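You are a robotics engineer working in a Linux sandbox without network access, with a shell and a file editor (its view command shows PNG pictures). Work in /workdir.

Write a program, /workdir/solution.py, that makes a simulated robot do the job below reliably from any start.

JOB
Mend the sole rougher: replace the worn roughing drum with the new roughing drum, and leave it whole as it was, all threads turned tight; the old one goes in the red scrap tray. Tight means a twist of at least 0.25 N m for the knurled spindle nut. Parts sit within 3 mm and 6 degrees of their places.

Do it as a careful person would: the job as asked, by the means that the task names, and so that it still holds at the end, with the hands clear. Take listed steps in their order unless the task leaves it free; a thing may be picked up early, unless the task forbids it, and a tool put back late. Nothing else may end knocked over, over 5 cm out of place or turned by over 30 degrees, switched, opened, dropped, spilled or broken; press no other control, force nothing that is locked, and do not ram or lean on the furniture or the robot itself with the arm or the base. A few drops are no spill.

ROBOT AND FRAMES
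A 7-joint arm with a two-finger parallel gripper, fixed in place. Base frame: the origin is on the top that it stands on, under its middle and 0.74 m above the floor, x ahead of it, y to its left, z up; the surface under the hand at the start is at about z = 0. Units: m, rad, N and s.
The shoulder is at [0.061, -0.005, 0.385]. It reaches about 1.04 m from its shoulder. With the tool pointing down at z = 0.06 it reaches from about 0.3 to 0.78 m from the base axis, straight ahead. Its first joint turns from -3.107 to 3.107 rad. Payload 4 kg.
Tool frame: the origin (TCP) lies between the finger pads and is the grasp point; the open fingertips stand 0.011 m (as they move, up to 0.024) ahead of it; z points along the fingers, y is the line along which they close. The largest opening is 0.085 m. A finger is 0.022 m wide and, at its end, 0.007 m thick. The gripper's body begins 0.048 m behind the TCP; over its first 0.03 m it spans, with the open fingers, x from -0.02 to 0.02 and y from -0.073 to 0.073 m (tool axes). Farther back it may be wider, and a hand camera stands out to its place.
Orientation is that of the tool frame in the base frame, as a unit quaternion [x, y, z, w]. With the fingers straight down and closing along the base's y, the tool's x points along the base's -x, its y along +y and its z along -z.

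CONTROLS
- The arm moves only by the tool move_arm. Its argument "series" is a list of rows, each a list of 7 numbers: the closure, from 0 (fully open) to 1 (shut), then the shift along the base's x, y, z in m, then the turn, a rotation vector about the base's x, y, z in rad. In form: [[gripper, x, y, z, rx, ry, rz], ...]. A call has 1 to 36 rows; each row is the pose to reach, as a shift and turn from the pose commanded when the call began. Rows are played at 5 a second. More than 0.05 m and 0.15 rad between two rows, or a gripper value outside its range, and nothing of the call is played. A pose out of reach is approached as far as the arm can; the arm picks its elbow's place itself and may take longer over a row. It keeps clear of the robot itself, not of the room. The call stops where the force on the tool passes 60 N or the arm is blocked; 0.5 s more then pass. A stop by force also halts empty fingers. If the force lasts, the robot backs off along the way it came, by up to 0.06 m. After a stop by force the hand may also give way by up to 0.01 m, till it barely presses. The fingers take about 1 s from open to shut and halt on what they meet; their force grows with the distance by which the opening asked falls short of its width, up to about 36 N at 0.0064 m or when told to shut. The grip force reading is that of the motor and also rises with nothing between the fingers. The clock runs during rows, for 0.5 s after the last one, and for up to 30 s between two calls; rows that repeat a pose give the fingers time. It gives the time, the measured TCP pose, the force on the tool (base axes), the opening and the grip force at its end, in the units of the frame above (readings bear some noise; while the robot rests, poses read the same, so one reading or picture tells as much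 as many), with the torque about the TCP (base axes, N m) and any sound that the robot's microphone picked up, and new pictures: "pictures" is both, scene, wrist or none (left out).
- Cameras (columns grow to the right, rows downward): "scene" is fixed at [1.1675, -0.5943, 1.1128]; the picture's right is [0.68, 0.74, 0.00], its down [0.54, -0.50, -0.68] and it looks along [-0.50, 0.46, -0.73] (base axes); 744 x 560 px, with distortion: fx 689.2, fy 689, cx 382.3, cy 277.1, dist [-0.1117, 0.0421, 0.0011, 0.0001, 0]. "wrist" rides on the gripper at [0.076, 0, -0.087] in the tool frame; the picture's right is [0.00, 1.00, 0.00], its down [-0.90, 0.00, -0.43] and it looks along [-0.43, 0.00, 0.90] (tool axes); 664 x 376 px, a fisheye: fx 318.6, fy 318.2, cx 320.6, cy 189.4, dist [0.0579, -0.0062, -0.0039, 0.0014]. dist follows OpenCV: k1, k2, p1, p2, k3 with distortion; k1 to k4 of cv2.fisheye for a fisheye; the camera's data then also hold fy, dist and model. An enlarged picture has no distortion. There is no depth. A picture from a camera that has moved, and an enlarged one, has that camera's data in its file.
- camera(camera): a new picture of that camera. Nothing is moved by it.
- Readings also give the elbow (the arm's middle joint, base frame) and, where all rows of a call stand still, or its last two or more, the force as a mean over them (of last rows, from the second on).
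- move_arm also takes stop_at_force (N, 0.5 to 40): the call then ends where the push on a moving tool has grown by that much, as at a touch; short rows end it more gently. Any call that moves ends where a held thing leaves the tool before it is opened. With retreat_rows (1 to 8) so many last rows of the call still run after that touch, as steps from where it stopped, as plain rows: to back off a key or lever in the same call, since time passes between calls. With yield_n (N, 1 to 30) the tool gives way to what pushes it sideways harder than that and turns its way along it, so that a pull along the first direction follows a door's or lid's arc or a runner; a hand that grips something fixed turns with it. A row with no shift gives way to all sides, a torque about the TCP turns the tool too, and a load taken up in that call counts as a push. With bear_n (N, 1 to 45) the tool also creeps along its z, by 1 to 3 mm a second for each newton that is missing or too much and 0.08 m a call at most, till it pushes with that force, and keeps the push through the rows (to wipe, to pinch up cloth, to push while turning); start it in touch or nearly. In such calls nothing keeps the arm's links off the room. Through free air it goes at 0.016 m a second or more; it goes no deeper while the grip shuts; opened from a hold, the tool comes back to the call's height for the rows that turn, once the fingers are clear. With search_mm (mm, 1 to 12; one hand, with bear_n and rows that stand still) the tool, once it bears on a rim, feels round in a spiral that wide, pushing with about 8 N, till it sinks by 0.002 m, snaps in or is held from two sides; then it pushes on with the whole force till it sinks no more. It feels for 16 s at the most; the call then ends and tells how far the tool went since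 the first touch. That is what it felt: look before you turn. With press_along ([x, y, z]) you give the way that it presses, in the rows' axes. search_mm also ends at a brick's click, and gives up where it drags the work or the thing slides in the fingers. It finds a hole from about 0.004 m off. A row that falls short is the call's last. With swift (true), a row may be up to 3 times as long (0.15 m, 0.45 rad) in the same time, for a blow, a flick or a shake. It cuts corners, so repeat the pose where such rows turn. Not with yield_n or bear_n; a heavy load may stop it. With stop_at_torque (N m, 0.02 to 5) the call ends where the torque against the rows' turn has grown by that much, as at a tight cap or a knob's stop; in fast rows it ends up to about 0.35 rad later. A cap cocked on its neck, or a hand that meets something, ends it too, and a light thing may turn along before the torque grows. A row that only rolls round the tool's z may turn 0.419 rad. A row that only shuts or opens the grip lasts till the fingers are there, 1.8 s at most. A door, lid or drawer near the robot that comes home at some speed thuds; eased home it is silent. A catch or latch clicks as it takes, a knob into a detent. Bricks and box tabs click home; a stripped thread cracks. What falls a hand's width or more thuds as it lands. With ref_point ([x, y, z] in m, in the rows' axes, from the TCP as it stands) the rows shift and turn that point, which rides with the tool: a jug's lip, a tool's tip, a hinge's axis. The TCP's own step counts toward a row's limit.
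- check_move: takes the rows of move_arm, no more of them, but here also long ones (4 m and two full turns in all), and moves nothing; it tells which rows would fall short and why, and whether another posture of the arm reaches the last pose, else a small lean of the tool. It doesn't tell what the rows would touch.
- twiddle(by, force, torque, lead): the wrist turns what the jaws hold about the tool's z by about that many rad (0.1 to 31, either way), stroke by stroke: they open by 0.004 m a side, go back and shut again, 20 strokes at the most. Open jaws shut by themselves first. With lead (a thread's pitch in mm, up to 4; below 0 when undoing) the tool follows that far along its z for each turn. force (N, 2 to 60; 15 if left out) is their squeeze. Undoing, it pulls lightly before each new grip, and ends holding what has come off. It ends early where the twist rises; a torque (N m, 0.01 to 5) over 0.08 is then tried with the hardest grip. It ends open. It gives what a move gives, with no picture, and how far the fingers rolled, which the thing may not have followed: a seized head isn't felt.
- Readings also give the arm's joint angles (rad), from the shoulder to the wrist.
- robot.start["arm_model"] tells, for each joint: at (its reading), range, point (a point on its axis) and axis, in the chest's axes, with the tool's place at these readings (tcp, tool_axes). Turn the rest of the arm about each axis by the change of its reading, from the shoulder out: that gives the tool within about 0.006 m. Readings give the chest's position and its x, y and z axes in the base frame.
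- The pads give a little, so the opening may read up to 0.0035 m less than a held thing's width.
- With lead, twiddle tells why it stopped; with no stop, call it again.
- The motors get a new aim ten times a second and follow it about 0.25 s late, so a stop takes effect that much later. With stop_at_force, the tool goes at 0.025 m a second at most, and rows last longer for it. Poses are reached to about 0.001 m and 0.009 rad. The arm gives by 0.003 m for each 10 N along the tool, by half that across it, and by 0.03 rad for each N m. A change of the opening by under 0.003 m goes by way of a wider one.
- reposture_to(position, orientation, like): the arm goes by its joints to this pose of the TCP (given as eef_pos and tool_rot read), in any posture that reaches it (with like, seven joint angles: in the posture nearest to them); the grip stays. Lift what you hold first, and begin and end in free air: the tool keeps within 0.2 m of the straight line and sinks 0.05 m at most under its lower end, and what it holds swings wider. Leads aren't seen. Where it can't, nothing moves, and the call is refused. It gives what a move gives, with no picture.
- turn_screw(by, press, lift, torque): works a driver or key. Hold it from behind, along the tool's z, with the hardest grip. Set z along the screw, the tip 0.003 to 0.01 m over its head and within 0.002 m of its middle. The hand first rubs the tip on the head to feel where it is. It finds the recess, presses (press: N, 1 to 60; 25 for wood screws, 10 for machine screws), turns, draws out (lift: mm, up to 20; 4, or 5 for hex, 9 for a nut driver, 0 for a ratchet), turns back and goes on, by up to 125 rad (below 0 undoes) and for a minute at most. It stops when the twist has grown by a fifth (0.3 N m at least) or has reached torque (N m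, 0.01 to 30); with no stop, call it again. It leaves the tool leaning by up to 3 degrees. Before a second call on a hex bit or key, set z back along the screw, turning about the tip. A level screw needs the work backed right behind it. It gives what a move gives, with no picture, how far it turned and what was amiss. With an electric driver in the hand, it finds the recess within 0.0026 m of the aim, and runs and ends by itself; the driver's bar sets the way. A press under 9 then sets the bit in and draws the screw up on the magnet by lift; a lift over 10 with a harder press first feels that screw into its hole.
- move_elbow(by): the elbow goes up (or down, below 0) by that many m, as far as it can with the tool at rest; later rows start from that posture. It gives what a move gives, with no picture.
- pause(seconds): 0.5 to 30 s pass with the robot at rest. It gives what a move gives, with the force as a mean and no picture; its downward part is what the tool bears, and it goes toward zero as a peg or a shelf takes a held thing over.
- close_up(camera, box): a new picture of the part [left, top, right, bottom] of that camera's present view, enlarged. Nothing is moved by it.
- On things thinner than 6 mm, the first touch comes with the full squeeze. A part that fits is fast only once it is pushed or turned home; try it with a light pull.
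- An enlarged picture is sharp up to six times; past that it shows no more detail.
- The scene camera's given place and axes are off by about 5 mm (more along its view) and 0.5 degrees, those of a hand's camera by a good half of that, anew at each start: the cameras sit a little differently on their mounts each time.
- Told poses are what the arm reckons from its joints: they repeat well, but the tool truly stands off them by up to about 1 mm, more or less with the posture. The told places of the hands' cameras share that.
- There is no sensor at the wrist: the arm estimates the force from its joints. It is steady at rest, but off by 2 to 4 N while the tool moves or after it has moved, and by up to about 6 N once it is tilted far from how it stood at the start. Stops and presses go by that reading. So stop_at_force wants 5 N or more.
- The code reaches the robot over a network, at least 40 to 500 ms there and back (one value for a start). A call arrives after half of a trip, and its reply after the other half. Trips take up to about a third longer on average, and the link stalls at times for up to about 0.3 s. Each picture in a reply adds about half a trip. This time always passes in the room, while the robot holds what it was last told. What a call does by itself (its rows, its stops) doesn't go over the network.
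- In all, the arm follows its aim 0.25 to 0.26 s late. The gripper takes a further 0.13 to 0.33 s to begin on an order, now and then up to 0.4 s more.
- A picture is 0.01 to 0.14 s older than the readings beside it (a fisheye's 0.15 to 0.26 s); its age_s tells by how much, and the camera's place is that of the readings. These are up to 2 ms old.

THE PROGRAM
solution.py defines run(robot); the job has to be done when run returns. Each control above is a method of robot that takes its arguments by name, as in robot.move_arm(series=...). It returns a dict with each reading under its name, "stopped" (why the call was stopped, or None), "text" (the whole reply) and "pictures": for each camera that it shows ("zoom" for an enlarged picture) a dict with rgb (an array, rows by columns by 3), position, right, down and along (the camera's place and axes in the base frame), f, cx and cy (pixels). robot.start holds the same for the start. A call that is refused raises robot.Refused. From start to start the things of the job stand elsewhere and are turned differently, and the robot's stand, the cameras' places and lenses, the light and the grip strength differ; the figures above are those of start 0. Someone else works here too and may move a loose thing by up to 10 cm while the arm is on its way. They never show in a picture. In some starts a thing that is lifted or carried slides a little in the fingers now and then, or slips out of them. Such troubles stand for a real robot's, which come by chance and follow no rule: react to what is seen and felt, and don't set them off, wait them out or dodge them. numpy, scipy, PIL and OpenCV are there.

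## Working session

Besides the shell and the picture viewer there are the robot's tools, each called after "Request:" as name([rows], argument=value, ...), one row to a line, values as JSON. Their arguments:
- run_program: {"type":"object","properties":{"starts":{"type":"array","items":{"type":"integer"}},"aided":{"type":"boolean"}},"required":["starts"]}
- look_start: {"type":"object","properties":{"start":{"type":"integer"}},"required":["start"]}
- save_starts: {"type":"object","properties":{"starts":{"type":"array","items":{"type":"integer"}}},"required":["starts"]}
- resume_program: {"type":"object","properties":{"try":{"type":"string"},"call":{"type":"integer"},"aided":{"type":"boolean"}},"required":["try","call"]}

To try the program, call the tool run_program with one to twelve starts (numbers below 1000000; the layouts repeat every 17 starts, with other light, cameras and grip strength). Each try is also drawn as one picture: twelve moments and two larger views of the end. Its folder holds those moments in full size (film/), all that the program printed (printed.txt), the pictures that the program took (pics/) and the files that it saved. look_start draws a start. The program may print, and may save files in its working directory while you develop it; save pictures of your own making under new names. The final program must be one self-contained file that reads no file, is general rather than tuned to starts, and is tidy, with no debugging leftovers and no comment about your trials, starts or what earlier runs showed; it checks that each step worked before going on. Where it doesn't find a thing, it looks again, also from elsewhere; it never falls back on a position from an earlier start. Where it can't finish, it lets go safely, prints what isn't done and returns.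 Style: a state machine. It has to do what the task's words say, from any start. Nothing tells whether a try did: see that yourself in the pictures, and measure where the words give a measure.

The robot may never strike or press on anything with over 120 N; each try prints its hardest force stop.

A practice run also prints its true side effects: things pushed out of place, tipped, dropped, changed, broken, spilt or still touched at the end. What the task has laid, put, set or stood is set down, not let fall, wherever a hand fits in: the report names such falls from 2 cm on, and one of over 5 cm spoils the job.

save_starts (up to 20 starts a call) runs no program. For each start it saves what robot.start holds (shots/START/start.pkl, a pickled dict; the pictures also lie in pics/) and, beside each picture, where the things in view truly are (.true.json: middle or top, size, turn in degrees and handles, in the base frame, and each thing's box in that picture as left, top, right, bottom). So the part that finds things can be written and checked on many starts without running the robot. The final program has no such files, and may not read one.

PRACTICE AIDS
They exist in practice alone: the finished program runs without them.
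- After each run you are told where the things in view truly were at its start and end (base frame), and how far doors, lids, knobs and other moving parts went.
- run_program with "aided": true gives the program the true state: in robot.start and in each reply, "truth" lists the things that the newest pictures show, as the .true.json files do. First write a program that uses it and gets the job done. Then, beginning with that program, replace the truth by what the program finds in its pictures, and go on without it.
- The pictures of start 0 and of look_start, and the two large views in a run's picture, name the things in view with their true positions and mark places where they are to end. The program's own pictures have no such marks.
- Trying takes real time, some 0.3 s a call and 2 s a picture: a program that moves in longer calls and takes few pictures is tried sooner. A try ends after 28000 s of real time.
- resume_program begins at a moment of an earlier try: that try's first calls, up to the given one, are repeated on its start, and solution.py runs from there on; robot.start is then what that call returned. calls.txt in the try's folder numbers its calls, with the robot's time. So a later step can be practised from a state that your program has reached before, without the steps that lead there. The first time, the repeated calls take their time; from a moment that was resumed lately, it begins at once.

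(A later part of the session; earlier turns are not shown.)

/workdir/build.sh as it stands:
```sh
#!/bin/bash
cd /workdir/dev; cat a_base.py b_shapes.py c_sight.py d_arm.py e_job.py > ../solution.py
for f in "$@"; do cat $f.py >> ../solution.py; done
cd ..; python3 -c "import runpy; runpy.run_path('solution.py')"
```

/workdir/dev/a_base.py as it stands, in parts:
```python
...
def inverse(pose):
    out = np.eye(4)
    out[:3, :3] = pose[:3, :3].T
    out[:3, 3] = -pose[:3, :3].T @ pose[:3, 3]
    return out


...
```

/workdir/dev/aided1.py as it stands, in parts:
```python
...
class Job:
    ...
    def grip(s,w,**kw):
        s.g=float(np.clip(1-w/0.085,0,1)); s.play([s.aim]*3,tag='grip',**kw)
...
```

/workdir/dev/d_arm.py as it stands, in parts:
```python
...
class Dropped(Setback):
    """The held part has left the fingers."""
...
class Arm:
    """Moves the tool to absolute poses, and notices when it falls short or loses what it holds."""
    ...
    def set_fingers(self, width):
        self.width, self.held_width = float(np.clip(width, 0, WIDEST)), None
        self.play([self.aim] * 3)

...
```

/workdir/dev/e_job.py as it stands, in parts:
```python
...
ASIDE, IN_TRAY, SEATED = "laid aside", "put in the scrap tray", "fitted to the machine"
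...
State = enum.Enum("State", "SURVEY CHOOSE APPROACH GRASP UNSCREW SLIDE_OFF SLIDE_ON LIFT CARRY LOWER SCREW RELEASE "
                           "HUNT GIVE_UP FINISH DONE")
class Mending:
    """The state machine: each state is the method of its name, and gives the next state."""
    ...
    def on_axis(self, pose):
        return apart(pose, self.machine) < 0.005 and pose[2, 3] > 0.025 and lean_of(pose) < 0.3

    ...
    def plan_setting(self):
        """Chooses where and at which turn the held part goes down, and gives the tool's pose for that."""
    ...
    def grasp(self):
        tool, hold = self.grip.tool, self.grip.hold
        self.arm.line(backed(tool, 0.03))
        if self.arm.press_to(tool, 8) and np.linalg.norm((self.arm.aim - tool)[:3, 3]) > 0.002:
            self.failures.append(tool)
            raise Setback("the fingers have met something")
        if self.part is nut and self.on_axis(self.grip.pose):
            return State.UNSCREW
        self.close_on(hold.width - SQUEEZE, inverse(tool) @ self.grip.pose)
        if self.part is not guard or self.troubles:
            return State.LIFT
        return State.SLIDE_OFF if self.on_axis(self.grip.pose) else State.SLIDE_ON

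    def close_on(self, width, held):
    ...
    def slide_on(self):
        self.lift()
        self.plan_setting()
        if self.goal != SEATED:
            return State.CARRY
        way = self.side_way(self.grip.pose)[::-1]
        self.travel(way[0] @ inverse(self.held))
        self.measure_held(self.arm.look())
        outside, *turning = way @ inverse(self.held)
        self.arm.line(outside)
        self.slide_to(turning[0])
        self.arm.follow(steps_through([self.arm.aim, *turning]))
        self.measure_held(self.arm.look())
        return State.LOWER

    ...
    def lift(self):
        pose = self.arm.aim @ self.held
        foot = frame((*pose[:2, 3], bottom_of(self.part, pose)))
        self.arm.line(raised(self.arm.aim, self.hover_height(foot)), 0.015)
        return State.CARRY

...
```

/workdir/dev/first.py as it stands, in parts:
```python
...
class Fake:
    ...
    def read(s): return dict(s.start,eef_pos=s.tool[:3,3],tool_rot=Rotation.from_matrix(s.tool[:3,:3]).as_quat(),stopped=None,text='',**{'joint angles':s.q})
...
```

Request:
run_program(starts=[0,3,6,12], aided=true)

```text
start 0: the program ran to its end; ended at 107 s after 59 calls; force stops 0; side effects: none; picture: runs/047_start0/film.png
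truly, at the start (base frame, m): new roughing drum middle [0.633, -0.118, 0.018], turned -74.0 degrees; brass brush middle [0.47, -0.005, 0.104], turned 0.0 degrees; clamp flange middle [0.47, -0.005, 0.122], turned 0.0 degrees; spindle guard middle [0.47, 0.008, 0.107], turned 0.0 degrees; knurled spindle nut middle [0.47, -0.005, 0.137], turned 0.0 degrees; worn roughing drum middle [0.47, -0.005, 0.06], turned 0.0 degrees; red scrap tray top [0.721, 0.052, 0.004], turned 14.0 degrees
truly, at the end (base frame, m): new roughing drum middle [0.633, -0.118, 0.018], turned -74.0 degrees; brass brush middle [0.47, -0.005, 0.104], turned 0.0 degrees; clamp flange middle [0.47, -0.005, 0.122], turned 0.0 degrees; spindle guard middle [0.47, 0.008, 0.107], turned 0.0 degrees; knurled spindle nut middle [0.47, -0.005, 0.137], turned 0.0 degrees; worn roughing drum middle [0.47, -0.005, 0.06], turned 0.0 degrees; red scrap tray top [0.721, 0.052, 0.004], turned 14.0 degrees; leaflet middle [0.485, 0.279, 0.133], turned 3.0 degrees; red scrap tray middle [0.721, 0.052, 0.02], turned 14.0 degrees
The sole rougher is mended.
cpu 9

start 3: the program ran to its end; ended at 142 s after 71 calls; force stops 0; side effects: none; picture: runs/047_start3/film.png
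truly, at the start (base frame, m): new roughing drum middle [0.43, 0.142, 0.018], turned -99.0 degrees; brass brush middle [0.53, 0.005, 0.104], turned -180.0 degrees; clamp flange middle [0.53, 0.005, 0.122], turned -180.0 degrees; spindle guard middle [0.53, -0.008, 0.107], turned 180.0 degrees; knurled spindle nut middle [0.53, 0.005, 0.137], turned -180.0 degrees; worn roughing drum middle [0.53, 0.005, 0.06], turned -180.0 degrees; red scrap tray top [0.327, 0.002, 0.004], turned 167.0 degrees; leaflet middle [0.467, -0.277, 0.133], turned -165.0 degrees; red scrap tray middle [0.327, 0.002, 0.02], turned 167.0 degrees
truly, at the end (base frame, m): new roughing drum middle [0.43, 0.142, 0.018], turned -99.0 degrees; brass brush middle [0.53, 0.005, 0.104], turned -180.0 degrees; clamp flange middle [0.53, 0.005, 0.122], turned -180.0 degrees; spindle guard middle [0.53, -0.008, 0.107], turned 180.0 degrees; knurled spindle nut middle [0.53, 0.005, 0.137], turned -180.0 degrees; worn roughing drum middle [0.53, 0.005, 0.06], turned -180.0 degrees; red scrap tray top [0.327, 0.002, 0.004], turned 167.0 degrees; leaflet middle [0.467, -0.277, 0.133], turned -165.0 degrees; red scrap tray middle [0.327, 0.002, 0.02], turned 167.0 degrees
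call 38 approach (guard): it is not where it was
The sole rougher is mended.
cpu 25

start 6: the program ran to its end; ended at 117 s after 62 calls; force stops 0; side effects: none; picture: runs/047_start6/film.png
truly, at the start (base frame, m): new roughing drum middle [0.564, -0.363, 0.018], turned 69.0 degrees; brass brush middle [0.42, -0.205, 0.104], turned 0.0 degrees; clamp flange middle [0.42, -0.205, 0.122], turned 0.0 degrees; spindle guard middle [0.42, -0.192, 0.107], turned 0.0 degrees; knurled spindle nut middle [0.42, -0.205, 0.137], turned 0.0 degrees; worn roughing drum middle [0.42, -0.205, 0.06], turned 0.0 degrees; red scrap tray top [0.616, -0.127, 0.004], turned 36.0 degrees; leaflet middle [0.495, 0.122, 0.133], turned -3.0 degrees; red scrap tray middle [0.616, -0.127, 0.02], turned 36.0 degrees
truly, at the end (base frame, m): new roughing drum middle [0.564, -0.363, 0.018], turned 69.0 degrees; brass brush middle [0.42, -0.205, 0.104], turned 0.0 degrees; clamp flange middle [0.42, -0.205, 0.122], turned 0.0 degrees; spindle guard middle [0.42, -0.192, 0.107], turned 0.0 degrees; knurled spindle nut middle [0.42, -0.205, 0.137], turned 0.0 degrees; worn roughing drum middle [0.42, -0.205, 0.06], turned 0.0 degrees; red scrap tray top [0.616, -0.127, 0.004], turned 36.0 degrees; red scrap tray middle [0.616, -0.127, 0.02], turned 36.0 degrees; leaflet middle [0.495, 0.122, 0.133], turned -3.0 degrees
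The sole rougher is mended.
cpu 9

start 12: the program ran to its end; ended at 119 s after 60 calls; force stops 0; side effects: none; picture: runs/047_start12/film.png
truly, at the start (base frame, m): new roughing drum middle [0.538, -0.026, 0.018], turned 121.0 degrees; brass brush middle [0.32, 0.145, 0.104], turned 0.0 degrees; clamp flange middle [0.32, 0.145, 0.122], turned 0.0 degrees; spindle guard middle [0.32, 0.158, 0.107], turned 0.0 degrees; knurled spindle nut middle [0.32, 0.145, 0.137], turned 0.0 degrees; worn roughing drum middle [0.32, 0.145, 0.06], turned 0.0 degrees; red scrap tray top [0.541, 0.121, 0.004], turned -9.0 degrees; red scrap tray middle [0.541, 0.121, 0.02], turned -9.0 degrees; leaflet middle [0.239, 0.359, 0.133], turned -6.0 degrees
truly, at the end (base frame, m): new roughing drum middle [0.538, -0.026, 0.018], turned 121.0 degrees; brass brush middle [0.32, 0.145, 0.104], turned 0.0 degrees; clamp flange middle [0.32, 0.145, 0.122], turned 0.0 degrees; spindle guard middle [0.32, 0.158, 0.107], turned 0.0 degrees; knurled spindle nut middle [0.32, 0.145, 0.137], turned 0.0 degrees; worn roughing drum middle [0.32, 0.145, 0.06], turned 0.0 degrees; red scrap tray top [0.541, 0.121, 0.004], turned -9.0 degrees; leaflet middle [0.239, 0.359, 0.133], turned -6.0 degrees; red scrap tray middle [0.541, 0.121, 0.02], turned -9.0 degrees
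The sole rougher is mended.
cpu 8
```

```bash
cd /workdir; for k in 0 3; do echo "=== $k"; sed -n '/STATE grasp/,$p' runs/047_start$k/trace.txt | cut -c1-215; done; for k in 6 12; do grep -E "HELD|SIGHT|CAL" runs/047_start$k/trace.txt; done
```

```text
=== 0
STATE grasp guard laid aside
  grip cost 0.01 [0.02, 0.54, 0.0, 1.93, 0.0, 0.67, -0.02]
  18 move_arm[1] t=33.4 p=[0.471, 0.0072, 0.2192] F=[-1.7, -0.2, -2.0] w=0.0317 g=0.1 q=[-0.04, 0.48, -0.07, 1.9, 0.05, 0.75, -0.06] 
  19 move_arm[7] t=35.4 p=[0.4704, 0.0073, 0.1888] F=[-0.2, -0.5, -1.2] w=0.0317 g=0.1 q=[-0.03, 0.54, -0.06, 1.94, 0.06, 0.66, -0.07] 
  20 move_arm[3] t=37.3 p=[0.4704, 0.0071, 0.1888] F=[-1.6, -0.9, -1.4] w=0.0141 g=28.6 q=[-0.03, 0.54, -0.06, 1.94, 0.06, 0.66, -0.07] 
STATE slide_off guard laid aside
  21 move_arm[3] t=38.6 p=[0.4703, 0.007, 0.2197] F=[-0.6, 0.1, -3.4] w=0.0141 g=28.2 q=[-0.04, 0.48, -0.07, 1.9, 0.05, 0.76, -0.06] 
  22 move_arm[2 wrist] t=39.5 p=[0.4704, 0.0071, 0.2192] F=[-1.3, -0.3, -4.3] w=0.0141 g=28.2 q=[-0.04, 0.48, -0.07, 1.9, 0.05, 0.75, -0.06] 
  HELD slide_off guard 0.85 shift=[ 0.5 -0.3  0.1] err=[ 0.9  0.1 -1.2] lean=0.1/0 yaw=-0.0
  23 move_arm[11] t=42.5 p=[0.4604, 0.0011, 0.219] F=[-0.5, 0.1, -2.3] w=0.0141 g=28.3 q=[-0.25, 0.5, -0.34, 1.93, 0.23, 0.76, 0.78] 
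  24 move_arm[11] t=45.2 p=[0.4611, -0.0114, 0.2188] F=[-1.5, -0.1, -3.3] w=0.0141 g=28.2 q=[-0.48, 0.56, -0.64, 1.92, 0.45, 0.81, 1.69] 
  25 move_arm[20] t=49.8 p=[0.3772, -0.0592, 0.2187] F=[-1.2, 0.5, -3.1] w=0.0141 g=29.3 q=[-0.71, 0.43, -0.68, 2.16, 0.42, 0.69, 1.84] 
  26 move_arm[9] t=52.2 p=[0.3393, -0.0811, 0.2191] F=[0.6, 0.3, -6.0] w=0.0141 g=28.9 q=[-0.85, 0.37, -0.7, 2.25, 0.4, 0.64, 1.94] 
STATE carry guard laid aside
  27 move_arm[10] t=54.8 p=[0.3476, -0.1175, 0.2139] F=[-0.7, 1.6, -3.8] w=0.0141 g=28.4 q=[-0.69, 0.35, -0.38, 2.21, 0.22, 0.61, 1.14] 
  28 move_arm[9] t=57.1 p=[0.3498, -0.1535, 0.2096] F=[-1.3, 0.3, -2.7] w=0.0141 g=28.9 q=[-0.57, 0.37, -0.1, 2.17, 0.05, 0.61, 0.44] 
  29 move_arm[2 wrist] t=58.1 p=[0.3503, -0.1528, 0.2102] F=[0.6, 1.1, -3.8] w=0.0141 g=28.6 q=[-0.57, 0.37, -0.1, 2.17, 0.05, 0.61, 0.43] 
  HELD carry guard 0.81 shift=[-0.3  0.4 -0.3] err=[ 0.7 -0.6 -0.9] lean=0.2/0 yaw=-0.2
STATE lower guard laid aside
  30 move_arm[2] t=59.4 p=[0.349, -0.1528, 0.1694] F=[-0.4, 0.5, -3.2] w=0.0141 g=28.4 q=[-0.55, 0.47, -0.08, 2.22, 0.08, 0.45, 0.41] 
  31 move_arm[5] t=61.0 p=[0.3504, -0.1528, 0.1547] F=[-0.8, 0.3, -2.2] w=0.0141 g=28.3 q=[-0.54, 0.51, -0.07, 2.23, 0.08, 0.4, 0.4] ["stopped in row 5: the force on the tool changed by as much as was asked; the com
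STATE release guard laid aside
  32 move_arm[3] t=62.5 p=[0.3506, -0.1529, 0.1546] F=[-0.1, -0.6, -1.3] w=0.0284 g=0.1 q=[-0.54, 0.51, -0.07, 2.23, 0.08, 0.4, 0.4] 
  33 move_arm[5] t=64.1 p=[0.3499, -0.1537, 0.2249] F=[-0.5, 1.0, -2.5] w=0.0284 g=0.1 q=[-0.57, 0.33, -0.1, 2.16, 0.05, 0.65, 0.44] 
  34 move_arm[2 wrist] t=65.0 p=[0.3499, -0.1535, 0.2244] F=[-0.5, 0.1, -2.8] w=0.0284 g=0.0 q=[-0.57, 0.33, -0.1, 2.16, 0.05, 0.65, 0.44] 
  SIGHT release guard 0.84 err=[ 0.7 -0.  -1.8] lean=0.0/0 yaw=-0.3
STATE choose guard laid aside
STATE approach guard fitted to the machine
  35 move_arm[2] t=66.3 p=[0.3508, -0.1524, 0.2752] F=[-1.0, -0.7, -1.3] w=0.0323 g=0.1 q=[-0.58, 0.23, -0.1, 2.08, 0.03, 0.84, 0.45] 
  36 move_arm[1] t=67.0 p=[0.3505, -0.1523, 0.2747] F=[0.3, -1.0, -1.7] w=0.0323 g=0.0 q=[-0.58, 0.23, -0.1, 2.07, 0.03, 0.84, 0.45] 
  37 move_arm[2 wrist] t=68.0 p=[0.3504, -0.1523, 0.2747] F=[0.4, -0.8, -1.7] w=0.0323 g=0.1 q=[-0.58, 0.23, -0.1, 2.08, 0.03, 0.84, 0.45] 
  SIGHT approach guard 0.82 err=[ 1.  -0.1 -1.9] lean=0.0/0 yaw=-0.3
  38 move_arm[3] t=69.4 p=[0.3508, -0.1528, 0.194] F=[-0.5, 1.0, 0.3] w=0.0323 g=0.1 q=[-0.55, 0.41, -0.08, 2.18, 0.07, 0.56, 0.41] 
  39 move_arm[2 wrist] t=70.3 p=[0.3511, -0.1531, 0.1947] F=[-1.3, 1.6, -0.9] w=0.0323 g=0.1 q=[-0.55, 0.41, -0.08, 2.18, 0.07, 0.56, 0.41] 
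  SIGHT approach guard 0.83 err=[ 1.1 -0.3 -1.6] lean=0.0/0 yaw=-0.3
STATE grasp guard fitted to the machine
  grip cost 0.07 [-0.48, 0.51, 0.0, 2.23, 0.0, 0.41, 0.48]
  40 move_arm[1] t=71.3 p=[0.351, -0.1533, 0.1848] F=[0.0, 0.0, -0.6] w=0.0323 g=0.1 q=[-0.54, 0.43, -0.08, 2.19, 0.07, 0.52, 0.41] 
  41 move_arm[6] t=73.1 p=[0.3509, -0.1533, 0.1547] F=[-0.7, 0.0, -0.7] w=0.0323 g=0.0 q=[-0.55, 0.51, -0.07, 2.22, 0.08, 0.41, 0.41] 
  42 move_arm[3] t=75.0 p=[0.3513, -0.1536, 0.1553] F=[-0.9, 0.7, -1.6] w=0.0141 g=28.3 q=[-0.55, 0.51, -0.07, 2.22, 0.08, 0.42, 0.41] 
STATE slide_on guard fitted to the machine
STATE lift guard fitted to the machine
  43 move_arm[4] t=76.5 p=[0.351, -0.1534, 0.2102] F=[-1.6, 0.8, -5.1] w=0.0141 g=28.5 q=[-0.57, 0.37, -0.09, 2.17, 0.05, 0.61, 0.43] 
  44 move_arm[10] t=79.2 p=[0.3471, -0.1143, 0.2156] F=[-0.6, -1.6, -2.8] w=0.0141 g=27.7 q=[-0.7, 0.35, -0.4, 2.21, 0.23, 0.62, 1.23] 
  45 move_arm[9] t=81.5 p=[0.3391, -0.0812, 0.2186] F=[-0.3, -0.6, -3.4] w=0.0141 g=27.6 q=[-0.84, 0.36, -0.68, 2.26, 0.39, 0.64, 1.96] 
  46 move_arm[2 wrist] t=82.5 p=[0.3391, -0.0813, 0.219] F=[1.2, 0.7, -3.7] w=0.0141 g=28.8 q=[-0.84, 0.36, -0.69, 2.26, 0.39, 0.64, 1.96] 
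  HELD lift guard 0.82 shift=[-1.1  0.8 -0.3] err=[ 1.4  0.5 -1.1] lean=0.2/0 yaw=-0.1
  47 move_arm[1] t=83.4 p=[0.3389, -0.08, 0.2184] F=[-0.3, -2.5, -2.8] w=0.0141 g=28.1 q=[-0.83, 0.36, -0.68, 2.26, 0.39, 0.64, 1.95] 
  48 move_arm[20] t=88.0 p=[0.425, -0.0297, 0.2183] F=[-0.8, -1.5, -1.2] w=0.0141 g=28.6 q=[-0.55, 0.5, -0.64, 2.03, 0.43, 0.75, 1.74] 
  49 move_arm[8] t=90.2 p=[0.4597, -0.0096, 0.2181] F=[-0.1, -1.2, -3.7] w=0.0141 g=28.2 q=[-0.46, 0.56, -0.62, 1.92, 0.44, 0.8, 1.7] 
  50 move_arm[11] t=92.9 p=[0.4617, 0.003, 0.2192] F=[-1.4, -0.8, -4.6] w=0.0141 g=28.6 q=[-0.23, 0.49, -0.32, 1.92, 0.22, 0.76, 0.78] 
  51 move_arm[10] t=95.5 p=[0.4725, 0.0075, 0.2189] F=[-1.8, 0.8, -2.2] w=0.0141 g=28.0 q=[-0.03, 0.49, -0.05, 1.9, 0.02, 0.76, -0.04] 
  52 move_arm[2 wrist] t=96.4 p=[0.4722, 0.0074, 0.2187] F=[-1.8, -0.2, -2.0] w=0.0141 g=28.2 q=[-0.03, 0.49, -0.05, 1.9, 0.02, 0.76, -0.04] 
  HELD lift guard 0.85 shift=[ 0.7 -0.8  0.8] err=[ 0.6 -0.2 -1.2] lean=0.4/0 yaw=-0.2
STATE lower guard fitted to the machine
  53 move_arm[1] t=97.4 p=[0.4715, 0.0067, 0.2182] F=[0.0, -0.7, -2.1] w=0.0141 g=27.7 q=[-0.01, 0.49, -0.04, 1.9, 0.04, 0.76, -0.05] 
  54 move_arm[8] t=99.8 p=[0.4708, 0.0064, 0.1891] F=[-0.7, 0.6, 0.6] w=0.0141 g=28.3 q=[-0.01, 0.54, -0.04, 1.93, 0.04, 0.67, -0.05] ["stopped in row 8: the force on the tool changed by as much as was asked; the co
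STATE release guard fitted to the machine
  55 move_arm[3] t=101.4 p=[0.4709, 0.0064, 0.1891] F=[-0.8, 0.0, -0.8] w=0.0284 g=0.1 q=[-0.02, 0.54, -0.04, 1.93, 0.04, 0.67, -0.05] 
  56 move_arm[5] t=103.0 p=[0.4712, 0.0071, 0.2597] F=[-1.8, 1.4, -3.2] w=0.0284 g=0.0 q=[-0.02, 0.42, -0.05, 1.85, 0.03, 0.88, -0.04] 
  57 move_arm[2 wrist] t=103.9 p=[0.4712, 0.0071, 0.2592] F=[-0.4, 1.2, -2.2] w=0.0284 g=0.1 q=[-0.02, 0.42, -0.05, 1.85, 0.03, 0.88, -0.04] 
  SIGHT release guard 0.88 err=[ 0.5 -0.6 -1.4] lean=0.1/0 yaw=-0.1
STATE choose guard fitted to the machine
STATE finish  
  58 move_arm[3] t=105.7 p=[0.4712, 0.0071, 0.2592] F=[0.0, 0.3, -3.3] w=0.0405 g=0.1 q=[-0.02, 0.42, -0.05, 1.85, 0.03, 0.88, -0.04] 
  59 move_arm[5] t=107.3 p=[0.471, 0.0074, 0.3405] F=[-1.1, -0.9, -2.4] w=0.0405 g=0.1 q=[-0.02, 0.31, -0.05, 1.71, 0.02, 1.12, -0.03] 
END True
=== 3
STATE grasp guard laid aside
  grip cost 0.00 [-0.01, 0.64, 0.0, 1.73, 0.0, 0.77, 0.01]
  18 move_arm[1] t=33.9 p=[0.5294, -0.0063, 0.2189] F=[0.1, 0.0, 0.2] w=0.0324 g=0.1 q=[-0.09, 0.59, -0.11, 1.7, 0.08, 0.85, -0.06] 
  19 move_arm[6] t=35.6 p=[0.5295, -0.0068, 0.1887] F=[-0.3, -0.3, 0.7] w=0.0324 g=0.0 q=[-0.09, 0.64, -0.1, 1.73, 0.09, 0.77, -0.06] 
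  20 move_arm[3] t=37.4 p=[0.5296, -0.0068, 0.1889] F=[-0.5, 0.4, 0.1] w=0.014 g=22.6 q=[-0.08, 0.64, -0.1, 1.73, 0.09, 0.78, -0.07] 
STATE slide_off guard laid aside
  21 move_arm[3] t=38.7 p=[0.5295, -0.0061, 0.2192] F=[-1.7, 1.4, -2.9] w=0.014 g=23.1 q=[-0.09, 0.59, -0.11, 1.7, 0.08, 0.85, -0.06] 
  22 move_arm[2 wrist] t=39.6 p=[0.5296, -0.0062, 0.2184] F=[-1.2, 0.9, -3.0] w=0.014 g=22.9 q=[-0.09, 0.59, -0.11, 1.7, 0.08, 0.85, -0.06] 
  HELD slide_off guard 0.86 shift=[ 0.4 -0.1 -0.1] err=[-0.2  0.7 -0.9] lean=0.1/0 yaw=-0.3
  23 move_arm[8] t=42.0 p=[0.5368, -0.0038, 0.2192] F=[0.3, 0.6, -1.2] w=0.014 g=22.7 q=[-0.21, 0.62, -0.3, 1.67, 0.23, 0.88, 0.46] 
  24 move_arm[7] t=43.9 p=[0.5418, 0.0011, 0.219] F=[-0.9, -0.3, -1.7] w=0.014 g=23.6 q=[-0.3, 0.66, -0.47, 1.65, 0.36, 0.92, 0.99] 
  25 move_arm[20] t=48.5 p=[0.6373, -0.0245, 0.2189] F=[-1.6, 0.2, -0.9] w=0.014 g=22.8 q=[-0.27, 0.85, -0.45, 1.26, 0.37, 1.11, 1.09] 
  26 move_arm[8] t=50.8 p=[0.6762, -0.0346, 0.2189] F=[-2.2, 0.5, -0.6] w=0.014 g=23.4 q=[-0.24, 0.93, -0.44, 1.07, 0.38, 1.21, 1.14] 
STATE carry guard laid aside
  27 move_arm[12] t=53.8 p=[0.74, -0.0172, 0.2101] F=[-0.9, -0.1, -1.8] w=0.014 g=22.8 q=[-0.07, 1.1, -0.14, 0.67, 0.13, 1.38, -0.02] 
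  28 move_arm[2 wrist] t=54.7 p=[0.7398, -0.0176, 0.2105] F=[-1.3, -0.2, -1.8] w=0.014 g=23.4 q=[-0.07, 1.09, -0.15, 0.67, 0.13, 1.38, -0.02] 
  HELD carry guard 0.82 shift=[-0.3 -0.2  0.5] err=[-0.5  0.5 -1.3] lean=0.1/0 yaw=0.0
STATE lower guard laid aside
  29 move_arm[2] t=55.9 p=[0.7396, -0.0185, 0.1699] F=[-0.4, -0.2, -0.9] w=0.014 g=23.2 q=[-0.07, 1.13, -0.14, 0.73, 0.13, 1.3, -0.04] 
  30 move_arm[5] t=57.7 p=[0.7403, -0.018, 0.155] F=[0.4, -0.2, 0.1] w=0.014 g=23.6 q=[-0.07, 1.15, -0.14, 0.74, 0.13, 1.26, -0.04] ["stopped in row 5: the force on the tool changed by as much as was asked; the comm
STATE release guard laid aside
  31 move_arm[3] t=59.2 p=[0.7392, -0.0182, 0.1548] F=[1.4, 0.1, -0.5] w=0.0283 g=0.0 q=[-0.07, 1.14, -0.14, 0.75, 0.13, 1.26, -0.04] 
  32 move_arm[5] t=60.8 p=[0.7394, -0.0178, 0.2246] F=[0.5, 0.6, -0.9] w=0.0283 g=0.0 q=[-0.07, 1.08, -0.14, 0.65, 0.12, 1.41, -0.03] 
  33 move_arm[2 wrist] t=61.8 p=[0.7395, -0.0181, 0.2244] F=[0.5, 0.5, -0.4] w=0.0283 g=0.0 q=[-0.07, 1.08, -0.14, 0.65, 0.12, 1.41, -0.03] 
  SIGHT release guard 0.83 err=[-0.6  1.  -1.4] lean=0.0/0 yaw=-0.7
STATE choose guard laid aside
STATE approach guard fitted to the machine
  34 move_arm[2] t=63.0 p=[0.7397, -0.0175, 0.275] F=[-0.7, 0.7, -0.7] w=0.0324 g=0.2 q=[-0.06, 1.06, -0.13, 0.55, 0.12, 1.54, -0.03] 
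  35 move_arm[1] t=63.7 p=[0.7393, -0.0175, 0.275] F=[-1.3, 0.8, -0.9] w=0.0324 g=0.0 q=[-0.06, 1.06, -0.13, 0.55, 0.12, 1.54, -0.03] 
  36 move_arm[2 wrist] t=64.7 p=[0.7392, -0.0175, 0.2747] F=[-1.4, 0.7, -0.9] w=0.0324 g=0.0 q=[-0.06, 1.06, -0.13, 0.55, 0.12, 1.54, -0.03] 
  SIGHT approach guard 0.86 err=[-0.5  1.1 -1.4] lean=0.0/0 yaw=-0.7
  37 move_arm[3] t=66.1 p=[0.7396, -0.0186, 0.1958] F=[-0.4, -0.5, 0.0] w=0.0324 g=0.0 q=[-0.07, 1.1, -0.13, 0.7, 0.12, 1.34, -0.03] 
  38 move_arm[2 wrist] t=67.2 p=[0.7392, -0.0183, 0.1953] F=[-1.0, -0.4, -0.7] w=0.0324 g=0.1 q=[-0.07, 1.1, -0.13, 0.7, 0.12, 1.34, -0.03] 
  SIGHT approach guard 0.27 err=[-1.1  4.4 -1. ] lean=0.0/0 yaw=143.0
SETBACK State.APPROACH Setback('it is not where it was')
STATE hunt guard fitted to the machine
  39 move_arm[3] t=69.0 p=[0.7394, -0.0185, 0.1951] F=[-0.8, -0.5, -0.9] w=0.0445 g=0.0 q=[-0.07, 1.1, -0.13, 0.7, 0.12, 1.34, -0.03] 
  40 move_arm[4] t=70.3 p=[0.7395, -0.0183, 0.2653] F=[-1.5, 0.1, -0.2] w=0.0445 g=0.0 q=[-0.06, 1.06, -0.13, 0.57, 0.11, 1.52, -0.02] 
  41 move_arm[11] t=73.1 p=[0.6731, -0.0729, 0.3689] F=[-1.3, 0.0, -0.1] w=0.0852 g=0.0 q=[-0.23, 0.67, -0.01, 1.04, -0.21, 1.3, -0.94] 
  42 move_arm[2 wrist] t=74.1 p=[0.6737, -0.0723, 0.3681] F=[-1.3, -0.1, -0.3] w=0.0852 g=0.1 q=[-0.23, 0.67, -0.01, 1.04, -0.21, 1.3, -0.94] 
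  43 move_arm[11] t=76.9 p=[0.6721, -0.0054, 0.3606] F=[-0.1, 0.7, -1.5] w=0.0852 g=0.2 q=[-0.11, 0.68, -0.21, 1.05, 0.14, 1.29, -0.08] 
  44 move_arm[11] t=79.8 p=[0.6726, 0.0609, 0.3683] F=[-0.4, -0.9, -0.4] w=0.0852 g=0.1 q=[0.03, 0.7, -0.37, 1.04, 0.47, 1.34, 0.8] 
  45 move_arm[2 both] t=80.8 p=[0.6726, 0.0606, 0.3684] F=[-0.6, -0.9, -0.6] w=0.0852 g=0.2 q=[0.03, 0.7, -0.36, 1.04, 0.47, 1.34, 0.8] 
  FALLEN hunt guard 0.76 err=[-0.4  0.2 -0.6] lean=0.2/0 yaw=-0.7
  46 move_arm[4] t=93.7 p=[0.7423, 0.1031, 0.2612] F=[0.4, -0.3, 0.2] w=0.0852 g=0.0 q=[0.12, 0.97, -0.35, 0.84, 0.53, 1.27, 0.93] 
  47 move_arm[2 wrist] t=95.4 p=[0.7423, 0.1031, 0.2613] F=[0.3, -0.1, 0.3] w=0.0852 g=0.1 q=[0.12, 0.97, -0.35, 0.84, 0.53, 1.27, 0.93] 
  48 move_arm[12] t=98.6 p=[0.7234, 0.0556, 0.2602] F=[-1.1, 0.2, -0.3] w=0.0852 g=0.1 q=[-0.01, 0.81, -0.21, 1.16, 0.22, 0.95, -0.15] 
  49 move_arm[2 wrist] t=99.5 p=[0.7235, 0.0558, 0.2602] F=[-1.0, 0.2, -0.4] w=0.0852 g=0.0 q=[-0.01, 0.81, -0.21, 1.16, 0.22, 0.95, -0.15] 
  50 move_arm[12] t=102.5 p=[0.7425, 0.0098, 0.2617] F=[-1.3, 0.5, 0.8] w=0.0852 g=0.0 q=[-0.08, 0.9, -0.02, 0.95, -0.19, 1.14, -1.09] 
  51 move_arm[2 wrist] t=103.5 p=[0.7424, 0.0095, 0.261] F=[-1.0, 0.6, 0.7] w=0.0852 g=0.0 q=[-0.08, 0.9, -0.02, 0.95, -0.19, 1.14, -1.09] 
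  FALLEN hunt guard 0.75 err=[-0.9  0.6 -1.2] lean=0.1/0 yaw=-0.4
STATE choose guard fitted to the machine
STATE approach guard fitted to the machine
  52 move_arm[12] t=110.4 p=[0.7466, 0.056, 0.2714] F=[-1.0, -1.5, 1.3] w=0.032 g=0.1 q=[-0.01, 0.82, -0.21, 1.12, 0.21, 0.92, -0.16] 
  53 move_arm[1] t=111.1 p=[0.7476, 0.0555, 0.2719] F=[0.4, -0.2, 1.0] w=0.032 g=0.1 q=[-0.01, 0.82, -0.21, 1.12, 0.21, 0.92, -0.16] 
  54 move_arm[2 wrist] t=112.1 p=[0.7476, 0.0555, 0.2717] F=[0.4, 0.0, 1.1] w=0.032 g=0.1 q=[-0.01, 0.82, -0.21, 1.12, 0.21, 0.92, -0.16] 
  SIGHT approach guard 0.76 err=[-0.5  0.5 -1.8] lean=0.0/0 yaw=-0.1
  55 move_arm[3] t=113.6 p=[0.7705, 0.0566, 0.1955] F=[-1.0, -0.2, -0.2] w=0.032 g=0.0 q=[-0.0, 0.96, -0.19, 1.09, 0.22, 0.82, -0.16] 
  56 move_arm[2 wrist] t=114.5 p=[0.7704, 0.0564, 0.1956] F=[-1.1, -0.7, 0.0] w=0.032 g=0.1 q=[-0.0, 0.96, -0.19, 1.09, 0.22, 0.82, -0.16] 
  SIGHT approach guard 0.53 err=[-0.7  0.4 -1.4] lean=0.0/0 yaw=-0.2
STATE grasp guard fitted to the machine
  grip cost 1.29 [0.08, 1.02, 0.0, 1.06, 0.01, 0.76, -0.04]
  57 move_arm[1] t=115.7 p=[0.7744, 0.0562, 0.1861] F=[-0.6, 0.2, 1.4] w=0.032 g=0.0 q=[-0.0, 0.97, -0.18, 1.08, 0.22, 0.81, -0.16] 
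  58 move_arm[7] t=117.6 p=[0.7819, 0.0563, 0.156] F=[0.3, 0.7, 0.4] w=0.032 g=0.1 q=[0.0, 1.03, -0.17, 1.05, 0.22, 0.77, -0.17] 
  59 move_arm[3] t=119.4 p=[0.7826, 0.057, 0.1573] F=[0.8, 0.7, 0.9] w=0.014 g=22.2 q=[0.01, 1.03, -0.17, 1.05, 0.22, 0.78, -0.17] 
STATE lift guard fitted to the machine
  60 move_arm[4] t=120.7 p=[0.7824, 0.0573, 0.2123] F=[-1.3, 0.1, -0.8] w=0.014 g=21.4 q=[0.0, 0.96, -0.18, 1.0, 0.21, 0.89, -0.15] 
STATE carry guard fitted to the machine
  61 move_arm[10] t=123.3 p=[0.6631, 0.0185, 0.2978] F=[-0.7, 0.4, -2.4] w=0.014 g=21.7 q=[-0.09, 0.6, -0.2, 1.45, 0.18, 0.82, -0.14] 
  62 move_arm[9] t=125.7 p=[0.5224, -0.0066, 0.3277] F=[-0.7, -1.0, -0.8] w=0.014 g=22.1 q=[-0.21, 0.27, -0.24, 1.88, 0.1, 0.7, -0.08] 
  63 move_arm[2 wrist] t=126.6 p=[0.5228, -0.0068, 0.327] F=[-0.4, -1.3, -1.1] w=0.014 g=21.6 q=[-0.21, 0.27, -0.24, 1.88, 0.1, 0.71, -0.08] 
  HELD carry guard 0.45 shift=[-0.1  0.6  0.2] err=[-0.5  0.  -1.7] lean=0.0/0 yaw=-0.1
STATE lower guard fitted to the machine
  64 move_arm[1] t=127.5 p=[0.5228, -0.0067, 0.3116] F=[-0.4, -0.2, -1.1] w=0.014 g=21.7 q=[-0.2, 0.29, -0.23, 1.9, 0.11, 0.66, -0.1] 
  65 move_arm[20] t=132.1 p=[0.5235, -0.0068, 0.2123] F=[-0.2, -0.6, -1.0] w=0.014 g=21.6 q=[-0.15, 0.47, -0.17, 2.05, 0.23, 0.34, -0.21] 
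  66 move_arm[6] t=134.0 p=[0.5231, -0.0068, 0.1911] F=[-1.8, -0.3, 0.8] w=0.014 g=21.3 q=[-0.12, 0.51, -0.13, 2.07, 0.25, 0.27, -0.23] ["stopped in row 6: the force on the tool changed by as much as was asked; the 
STATE release guard fitted to the machine
  67 move_arm[3] t=135.6 p=[0.5231, -0.0068, 0.191] F=[-1.7, 0.2, 0.4] w=0.0276 g=0.1 q=[-0.12, 0.51, -0.13, 2.07, 0.25, 0.27, -0.23] 
  68 move_arm[5] t=137.3 p=[0.5029, -0.0067, 0.2586] F=[-0.1, -0.1, 0.5] w=0.0276 g=0.1 q=[-0.2, 0.34, -0.22, 2.05, 0.18, 0.46, -0.16] 
  69 move_arm[2 wrist] t=138.2 p=[0.5026, -0.0064, 0.258] F=[0.3, 0.0, 0.2] w=0.0276 g=0.0 q=[-0.2, 0.34, -0.22, 2.05, 0.18, 0.46, -0.16] 
  SIGHT release guard 0.58 err=[-0.2  0.5 -1.9] lean=0.4/0 yaw=-0.8
STATE choose guard fitted to the machine
STATE finish  
  70 move_arm[3] t=140.0 p=[0.5026, -0.0064, 0.258] F=[0.4, 0.2, 0.0] w=0.0396 g=0.0 q=[-0.2, 0.34, -0.22, 2.05, 0.18, 0.46, -0.16] 
  71 move_arm[5] t=141.6 p=[0.502, -0.0062, 0.3395] F=[-0.4, 1.0, -1.3] w=0.0396 g=0.0 q=[-0.25, 0.21, -0.27, 1.91, 0.09, 0.73, -0.08] 
END True
  CAL [ 419.9 -204.7   -0. ] 0.15 [ 0.3  5.2 -1.4] [-0.18, 0.01, 0.02] err=[-0.2  0.2 -1.4] lean=0.0/0 yaw=0.1
  HELD slide_off guard 0.89 shift=[ 0.4 -0.3 -0.3] err=[ 0.3 -0.3 -1.1] lean=0.4/0 yaw=-0.1
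  HELD carry guard 0.83 shift=[0.1 0.1 0.4] err=[-0.5 -0.2 -1.6] lean=0.1/0 yaw=0.4
  SIGHT release guard 0.86 err=[-0.9 -0.3 -1.8] lean=0.0/0 yaw=-0.1
  SIGHT approach guard 0.86 err=[-0.7 -0.2 -2. ] lean=0.0/0 yaw=-0.1
  SIGHT approach guard 0.84 err=[-1.  -0.5 -1.3] lean=0.0/0 yaw=-0.1
  HELD lift guard 0.82 shift=[ 1.3  0.3 -0.7] err=[-0.2 -0.3 -0.9] lean=0.2/0 yaw=0.2
  HELD lift guard 0.88 shift=[-1.1 -1.   0.5] err=[-0.3 -0.  -1.1] lean=0.5/1 yaw=-0.3
  SIGHT release guard 0.89 err=[-0.1 -0.3 -1.4] lean=0.0/0 yaw=0.2
  CAL [319.6 145.4   0. ] -0.22 [-1.5 -0.5  4.1] [0.01, -0.05, 0.02] err=[-0.3  0.4 -1.4] lean=0.0/0 yaw=-0.2
  HELD slide_off guard 0.88 shift=[-0.  -0.7  0.5] err=[ 0.   0.9 -1.1] lean=0.1/0 yaw=-0.8
  HELD carry guard 0.85 shift=[-0.2  0.1 -0.5] err=[-0.8  0.5 -0.9] lean=0.1/0 yaw=-0.4
  SIGHT release guard 0.87 err=[-0.5  0.9 -1.6] lean=0.0/0 yaw=0.0
  SIGHT approach guard 0.86 err=[-0.5  1.1 -1.7] lean=0.0/0 yaw=0.2
  SIGHT approach guard 0.84 err=[-0.6  1.  -1.6] lean=0.0/0 yaw=0.2
  HELD lift guard 0.81 shift=[-0.1 -0.3  0. ] err=[-0.4  0.3 -0.6] lean=0.3/0 yaw=-0.3
  HELD lift guard 0.86 shift=[ 0.4 -0.6  0.4] err=[-0.6  0.8 -1.5] lean=0.3/0 yaw=-0.7
  SIGHT release guard 0.90 err=[-0.5  0.1 -1.2] lean=0.1/0 yaw=-0.3
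```

```bash
cd /workdir && python3 - <<'E'
p='dev/e_job.py'; s=open(p).read()
a='''        if self.part is not guard or self.troubles:
            return State.LIFT
        return State.SLIDE_OFF if self.on_axis(self.grip.pose) else State.SLIDE_ON
'''
b='''        if self.part is guard and not self.on_axis(self.grip.pose):
            return State.SLIDE_ON
        return State.SLIDE_OFF if self.part is guard and not self.troubles else State.LIFT
'''
assert a in s
s=s.replace(a,b)
a='''        self.lift()
        self.plan_setting()
        if self.goal != SEATED:
            return State.CARRY
'''
b='''        """Brings the guard on from the side, unless it has to be stood on the table first."""
        self.lift()
        self.plan_setting()
        if self.goal != SEATED:
            return State.CARRY
'''
assert a in s
s=s.replace(a,b)
open(p,'w').write(s)
E
cat > dev/z_gdrop.py <<'E'

STEPS=[(guard,ASIDE),(guard,SEATED)]
_LIMIT=210
_run0=run
def run(robot):
    rng=np.random.default_rng(int(abs(robot.start['pictures']['scene']['position'][0])*1e6))
    st=dict(m=None,left={2:int(rng.integers(8,55)),1:int(rng.integers(15,62))})
    play0=Arm.play; ch=Mending.choose
    def choose(m): st['m']=m; return ch(m)
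    Mending.choose=choose
    def play(a,poses,**o):
        key=len(st['m'].steps) if st['m'] else 0
        if a.held_width and st['left'].get(key):
            k=st['left'][key]
            if k<=len(poses):
                st['left'][key]=0; play0(a,poses[:k],**o); w=a.held_width; a.set_fingers(w+.008)
                print('DROP',np.round((inverse(st['m'].machine)@a.aim@st['m'].held)[:3,3],3).tolist(),end=' ')
                raise Dropped('let fall')
            st['left'][key]-=len(poses)
        return play0(a,poses,**o)
    Arm.play=play
    _run0(robot)
E
./build.sh z_log z_gdrop
```

```text
(no output)
```

Request:
run_program(starts=[1,2,4,6,10,13], aided=true)

```text
start 1: the program ran to its end; ended at 347 s after 153 calls; force stops 0; side effects: none; picture: runs/048_start1/film.png
truly, at the start (base frame, m): new roughing drum middle [0.505, -0.136, 0.018], turned -64.0 degrees; brass brush middle [0.37, -0.005, 0.104], turned 0.0 degrees; clamp flange middle [0.37, -0.005, 0.122], turned 0.0 degrees; spindle guard middle [0.37, 0.008, 0.107], turned 0.0 degrees; knurled spindle nut middle [0.37, -0.005, 0.137], turned 0.0 degrees; worn roughing drum middle [0.37, -0.005, 0.06], turned 0.0 degrees; red scrap tray top [0.742, -0.086, 0.004], turned 27.0 degrees; leaflet middle [0.36, 0.201, 0.133], turned 2.0 degrees
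truly, at the end (base frame, m): new roughing drum middle [0.505, -0.136, 0.018], turned -64.0 degrees; brass brush middle [0.37, -0.005, 0.104], turned 0.0 degrees; clamp flange middle [0.37, -0.005, 0.122], turned 0.0 degrees; spindle guard middle [0.37, 0.008, 0.107], turned 0.0 degrees; knurled spindle nut middle [0.37, -0.005, 0.137], turned 0.0 degrees; worn roughing drum middle [0.37, -0.005, 0.06], turned 0.0 degrees; red scrap tray top [0.742, -0.086, 0.004], turned 27.0 degrees; leaflet middle [0.36, 0.202, 0.133], turned 2.0 degrees
DROP [0.037, 0.01, 0.064] call 29 slide_off (guard): let fall
DROP [0.091, 0.025, 0.064] call 73 slide_on (guard): let fall
call 116 slide_on (guard): it has left the fingers
The sole rougher is mended.
cpu 61

start 2: the program ran to its end; ended at 354 s after 159 calls; force stops 0; side effects: none; picture: runs/048_start2/film.png
truly, at the start (base frame, m): new roughing drum middle [0.466, -0.184, 0.018], turned 53.0 degrees; brass brush middle [0.37, -0.055, 0.104], turned 0.0 degrees; clamp flange middle [0.37, -0.055, 0.122], turned 0.0 degrees; spindle guard middle [0.37, -0.042, 0.107], turned 0.0 degrees; knurled spindle nut middle [0.37, -0.055, 0.137], turned 0.0 degrees; worn roughing drum middle [0.37, -0.055, 0.06], turned 0.0 degrees; red scrap tray top [0.64, -0.065, 0.004], turned 23.0 degrees; red scrap tray middle [0.64, -0.065, 0.02], turned 23.0 degrees
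truly, at the end (base frame, m): new roughing drum middle [0.467, -0.184, 0.018], turned 54.0 degrees; brass brush middle [0.37, -0.055, 0.104], turned 0.0 degrees; clamp flange middle [0.37, -0.055, 0.122], turned 0.0 degrees; spindle guard middle [0.37, -0.042, 0.107], turned 0.0 degrees; knurled spindle nut middle [0.37, -0.055, 0.137], turned 0.0 degrees; worn roughing drum middle [0.37, -0.055, 0.06], turned 0.0 degrees; red scrap tray top [0.64, -0.065, 0.004], turned 23.0 degrees; leaflet middle [0.371, 0.216, 0.133], turned 0.0 degrees; red scrap tray middle [0.64, -0.065, 0.02], turned 23.0 degrees
DROP [0.06, -0.105, 0.064] call 26 slide_off (guard): let fall
DROP [0.02, -0.035, 0.064] call 80 slide_on (guard): let fall
call 100 grasp (guard): the fingers have met something
The sole rougher is mended.
cpu 94

start 4: the program ran to its end; ended at 336 s after 134 calls; force stops 0; side effects: none; picture: runs/048_start4/film.png
truly, at the start (base frame, m): new roughing drum middle [0.329, 0.013, 0.018], turned -68.0 degrees; brass brush middle [0.48, -0.145, 0.104], turned -180.0 degrees; clamp flange middle [0.48, -0.145, 0.122], turned -180.0 degrees; spindle guard middle [0.48, -0.158, 0.107], turned 180.0 degrees; knurled spindle nut middle [0.48, -0.145, 0.137], turned -180.0 degrees; worn roughing drum middle [0.48, -0.145, 0.06], turned -180.0 degrees; red scrap tray top [0.238, -0.232, 0.004], turned 165.0 degrees
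truly, at the end (base frame, m): new roughing drum middle [0.329, 0.013, 0.018], turned -68.0 degrees; brass brush middle [0.48, -0.145, 0.104], turned -180.0 degrees; clamp flange middle [0.48, -0.145, 0.122], turned -180.0 degrees; spindle guard middle [0.48, -0.158, 0.107], turned 180.0 degrees; knurled spindle nut middle [0.48, -0.145, 0.137], turned -180.0 degrees; worn roughing drum middle [0.48, -0.145, 0.06], turned -180.0 degrees; red scrap tray top [0.238, -0.232, 0.004], turned 165.0 degrees; leaflet middle [0.611, -0.367, 0.133], turned 171.0 degrees; red scrap tray middle [0.238, -0.232, 0.02], turned 165.0 degrees
DROP [-0.14, -0.0, 0.064] call 29 slide_off (guard): let fall
call 53 slide_on (guard): it has left the fingers
DROP [-0.0, -0.0, 0.064] call 104 slide_on (guard): let fall
The sole rougher is mended.
cpu 78

start 6: the program crashed; ended at 474 s after 210 calls; force stops 0; side effects: none; picture: runs/048_start6/film.png
truly, at the start (base frame, m): new roughing drum middle [0.564, -0.363, 0.018], turned 69.0 degrees; brass brush middle [0.42, -0.205, 0.104], turned 0.0 degrees; clamp flange middle [0.42, -0.205, 0.122], turned 0.0 degrees; spindle guard middle [0.42, -0.192, 0.107], turned 0.0 degrees; knurled spindle nut middle [0.42, -0.205, 0.137], turned 0.0 degrees; worn roughing drum middle [0.42, -0.205, 0.06], turned 0.0 degrees; red scrap tray top [0.616, -0.127, 0.004], turned 36.0 degrees; leaflet middle [0.495, 0.122, 0.133], turned -3.0 degrees; red scrap tray middle [0.616, -0.127, 0.02], turned 36.0 degrees
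truly, at the end (base frame, m): new roughing drum middle [0.564, -0.363, 0.018], turned 69.0 degrees; brass brush middle [0.42, -0.205, 0.104], turned 0.0 degrees; clamp flange middle [0.42, -0.205, 0.122], turned 0.0 degrees; spindle guard middle [0.42, -0.192, 0.107], turned 0.0 degrees; knurled spindle nut middle [0.42, -0.205, 0.137], turned 0.0 degrees; worn roughing drum middle [0.42, -0.205, 0.06], turned 0.0 degrees; red scrap tray top [0.616, -0.127, 0.004], turned 36.0 degrees; red scrap tray middle [0.616, -0.127, 0.02], turned 36.0 degrees; leaflet middle [0.495, 0.122, 0.133], turned -3.0 degrees
DROP [-0.106, 0.0, 0.064] call 30 slide_off (guard): let fall
DROP [-0.095, -0.0, 0.064] call 122 slide_on (guard): let fall
Traceback (most recent call last):
  File "solution.py", line 1627, in run
    _run0(robot)
    ~~~~~^^^^^^^
  File "solution.py", line 1605, in run
    tap=_Tap(robot); _hook(tap); m=Mending(tap); m.run(); tap.say('END',m.steps==[]); print('cpu %.0f'%_time.process_time())
                                                 ~~~~~^^
  File "solution.py", line 872, in run
    state = getattr(self, state.name.lower())()
  File "solution.py", line 1581, in g
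    r=f(self,*a,**k)
  File "solution.py", line 1494, in release
    self.arm.line(backed(self.arm.aim, 0.07), 0.015)
    ~~~~~~~~~~~~~^^^^^^^^^^^^^^^^^^^^^^^^^^^^^^^^^^^
  File "solution.py", line 654, in line
    self.play(steps_between(self.aim, target, stride))
    ~~~~~~~~~^^^^^^^^^^^^^^^^^^^^^^^^^^^^^^^^^^^^^^^^^
  File "solution.py", line 1625, in play
    return play0(a,poses,**o)
  File "solution.py", line 638, in play
    stopped = self.order("move_arm", series=self.rows(batch), **options)
  File "solution.py", line 623, in order
    self.reading = getattr(self.robot, control)(**arguments)
                   ~~~~~~~~~~~~~~~~~~~~~~~~~~~~^^^^^^^^^^^^^
  File "solution.py", line 1565, in call
    assert s.n<_LIMIT,'too many calls'
           ^^^^^^^^^^
AssertionError: too many calls

start 10: the program ran to its end; ended at 242 s after 106 calls; force stops 0; side effects: none; picture: runs/048_start10/film.png
truly, at the start (base frame, m): new roughing drum middle [0.62, -0.01, 0.018], turned 159.0 degrees; brass brush middle [0.32, 0.145, 0.104], turned 0.0 degrees; clamp flange middle [0.32, 0.145, 0.122], turned 0.0 degrees; spindle guard middle [0.32, 0.158, 0.107], turned 0.0 degrees; knurled spindle nut middle [0.32, 0.145, 0.137], turned 0.0 degrees; worn roughing drum middle [0.32, 0.145, 0.06], turned 0.0 degrees; red scrap tray top [0.6, 0.207, 0.004], turned 19.0 degrees; red scrap tray middle [0.6, 0.207, 0.02], turned 19.0 degrees; leaflet middle [0.183, 0.385, 0.133], turned -18.0 degrees
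truly, at the end (base frame, m): new roughing drum middle [0.62, -0.01, 0.018], turned 159.0 degrees; brass brush middle [0.32, 0.145, 0.104], turned 0.0 degrees; clamp flange middle [0.32, 0.145, 0.122], turned 0.0 degrees; spindle guard middle [0.32, 0.158, 0.107], turned 0.0 degrees; knurled spindle nut middle [0.32, 0.145, 0.137], turned 0.0 degrees; worn roughing drum middle [0.32, 0.145, 0.06], turned 0.0 degrees; red scrap tray top [0.6, 0.207, 0.004], turned 19.0 degrees; leaflet middle [0.183, 0.385, 0.133], turned -18.0 degrees; red scrap tray middle [0.6, 0.207, 0.02], turned 19.0 degrees
DROP [-0.0, 0.0, 0.064] call 26 slide_off (guard): let fall
DROP [0.033, -0.009, 0.064] call 68 slide_on (guard): let fall
The sole rougher is mended.
cpu 44

start 13: the program ran to its end; ended at 328 s after 144 calls; force stops 0; side effects: none; picture: runs/048_start13/film.png
truly, at the start (base frame, m): new roughing drum middle [0.592, -0.395, 0.018], turned -122.0 degrees; brass brush middle [0.42, -0.205, 0.104], turned 0.0 degrees; clamp flange middle [0.42, -0.205, 0.122], turned 0.0 degrees; spindle guard middle [0.42, -0.192, 0.107], turned 0.0 degrees; knurled spindle nut middle [0.42, -0.205, 0.137], turned 0.0 degrees; worn roughing drum middle [0.42, -0.205, 0.06], turned 0.0 degrees; red scrap tray top [0.701, -0.207, 0.004], turned 171.0 degrees; leaflet middle [0.454, 0.036, 0.133], turned -13.0 degrees
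truly, at the end (base frame, m): new roughing drum middle [0.592, -0.395, 0.018], turned -122.0 degrees; brass brush middle [0.42, -0.205, 0.104], turned 0.0 degrees; clamp flange middle [0.42, -0.205, 0.122], turned 0.0 degrees; spindle guard middle [0.42, -0.192, 0.107], turned 0.0 degrees; knurled spindle nut middle [0.42, -0.205, 0.137], turned 0.0 degrees; worn roughing drum middle [0.42, -0.205, 0.06], turned 0.0 degrees; red scrap tray top [0.701, -0.207, 0.004], turned 171.0 degrees; leaflet middle [0.454, 0.036, 0.133], turned -13.0 degrees; red scrap tray middle [0.701, -0.207, 0.02], turned 171.0 degrees
DROP [-0.0, -0.0, 0.064] call 24 slide_off (guard): let fall
DROP [-0.095, -0.0, 0.064] call 67 slide_on (guard): let fall
call 102 release (guard): it is not seen where it was put
The sole rougher is mended.
cpu 62
```

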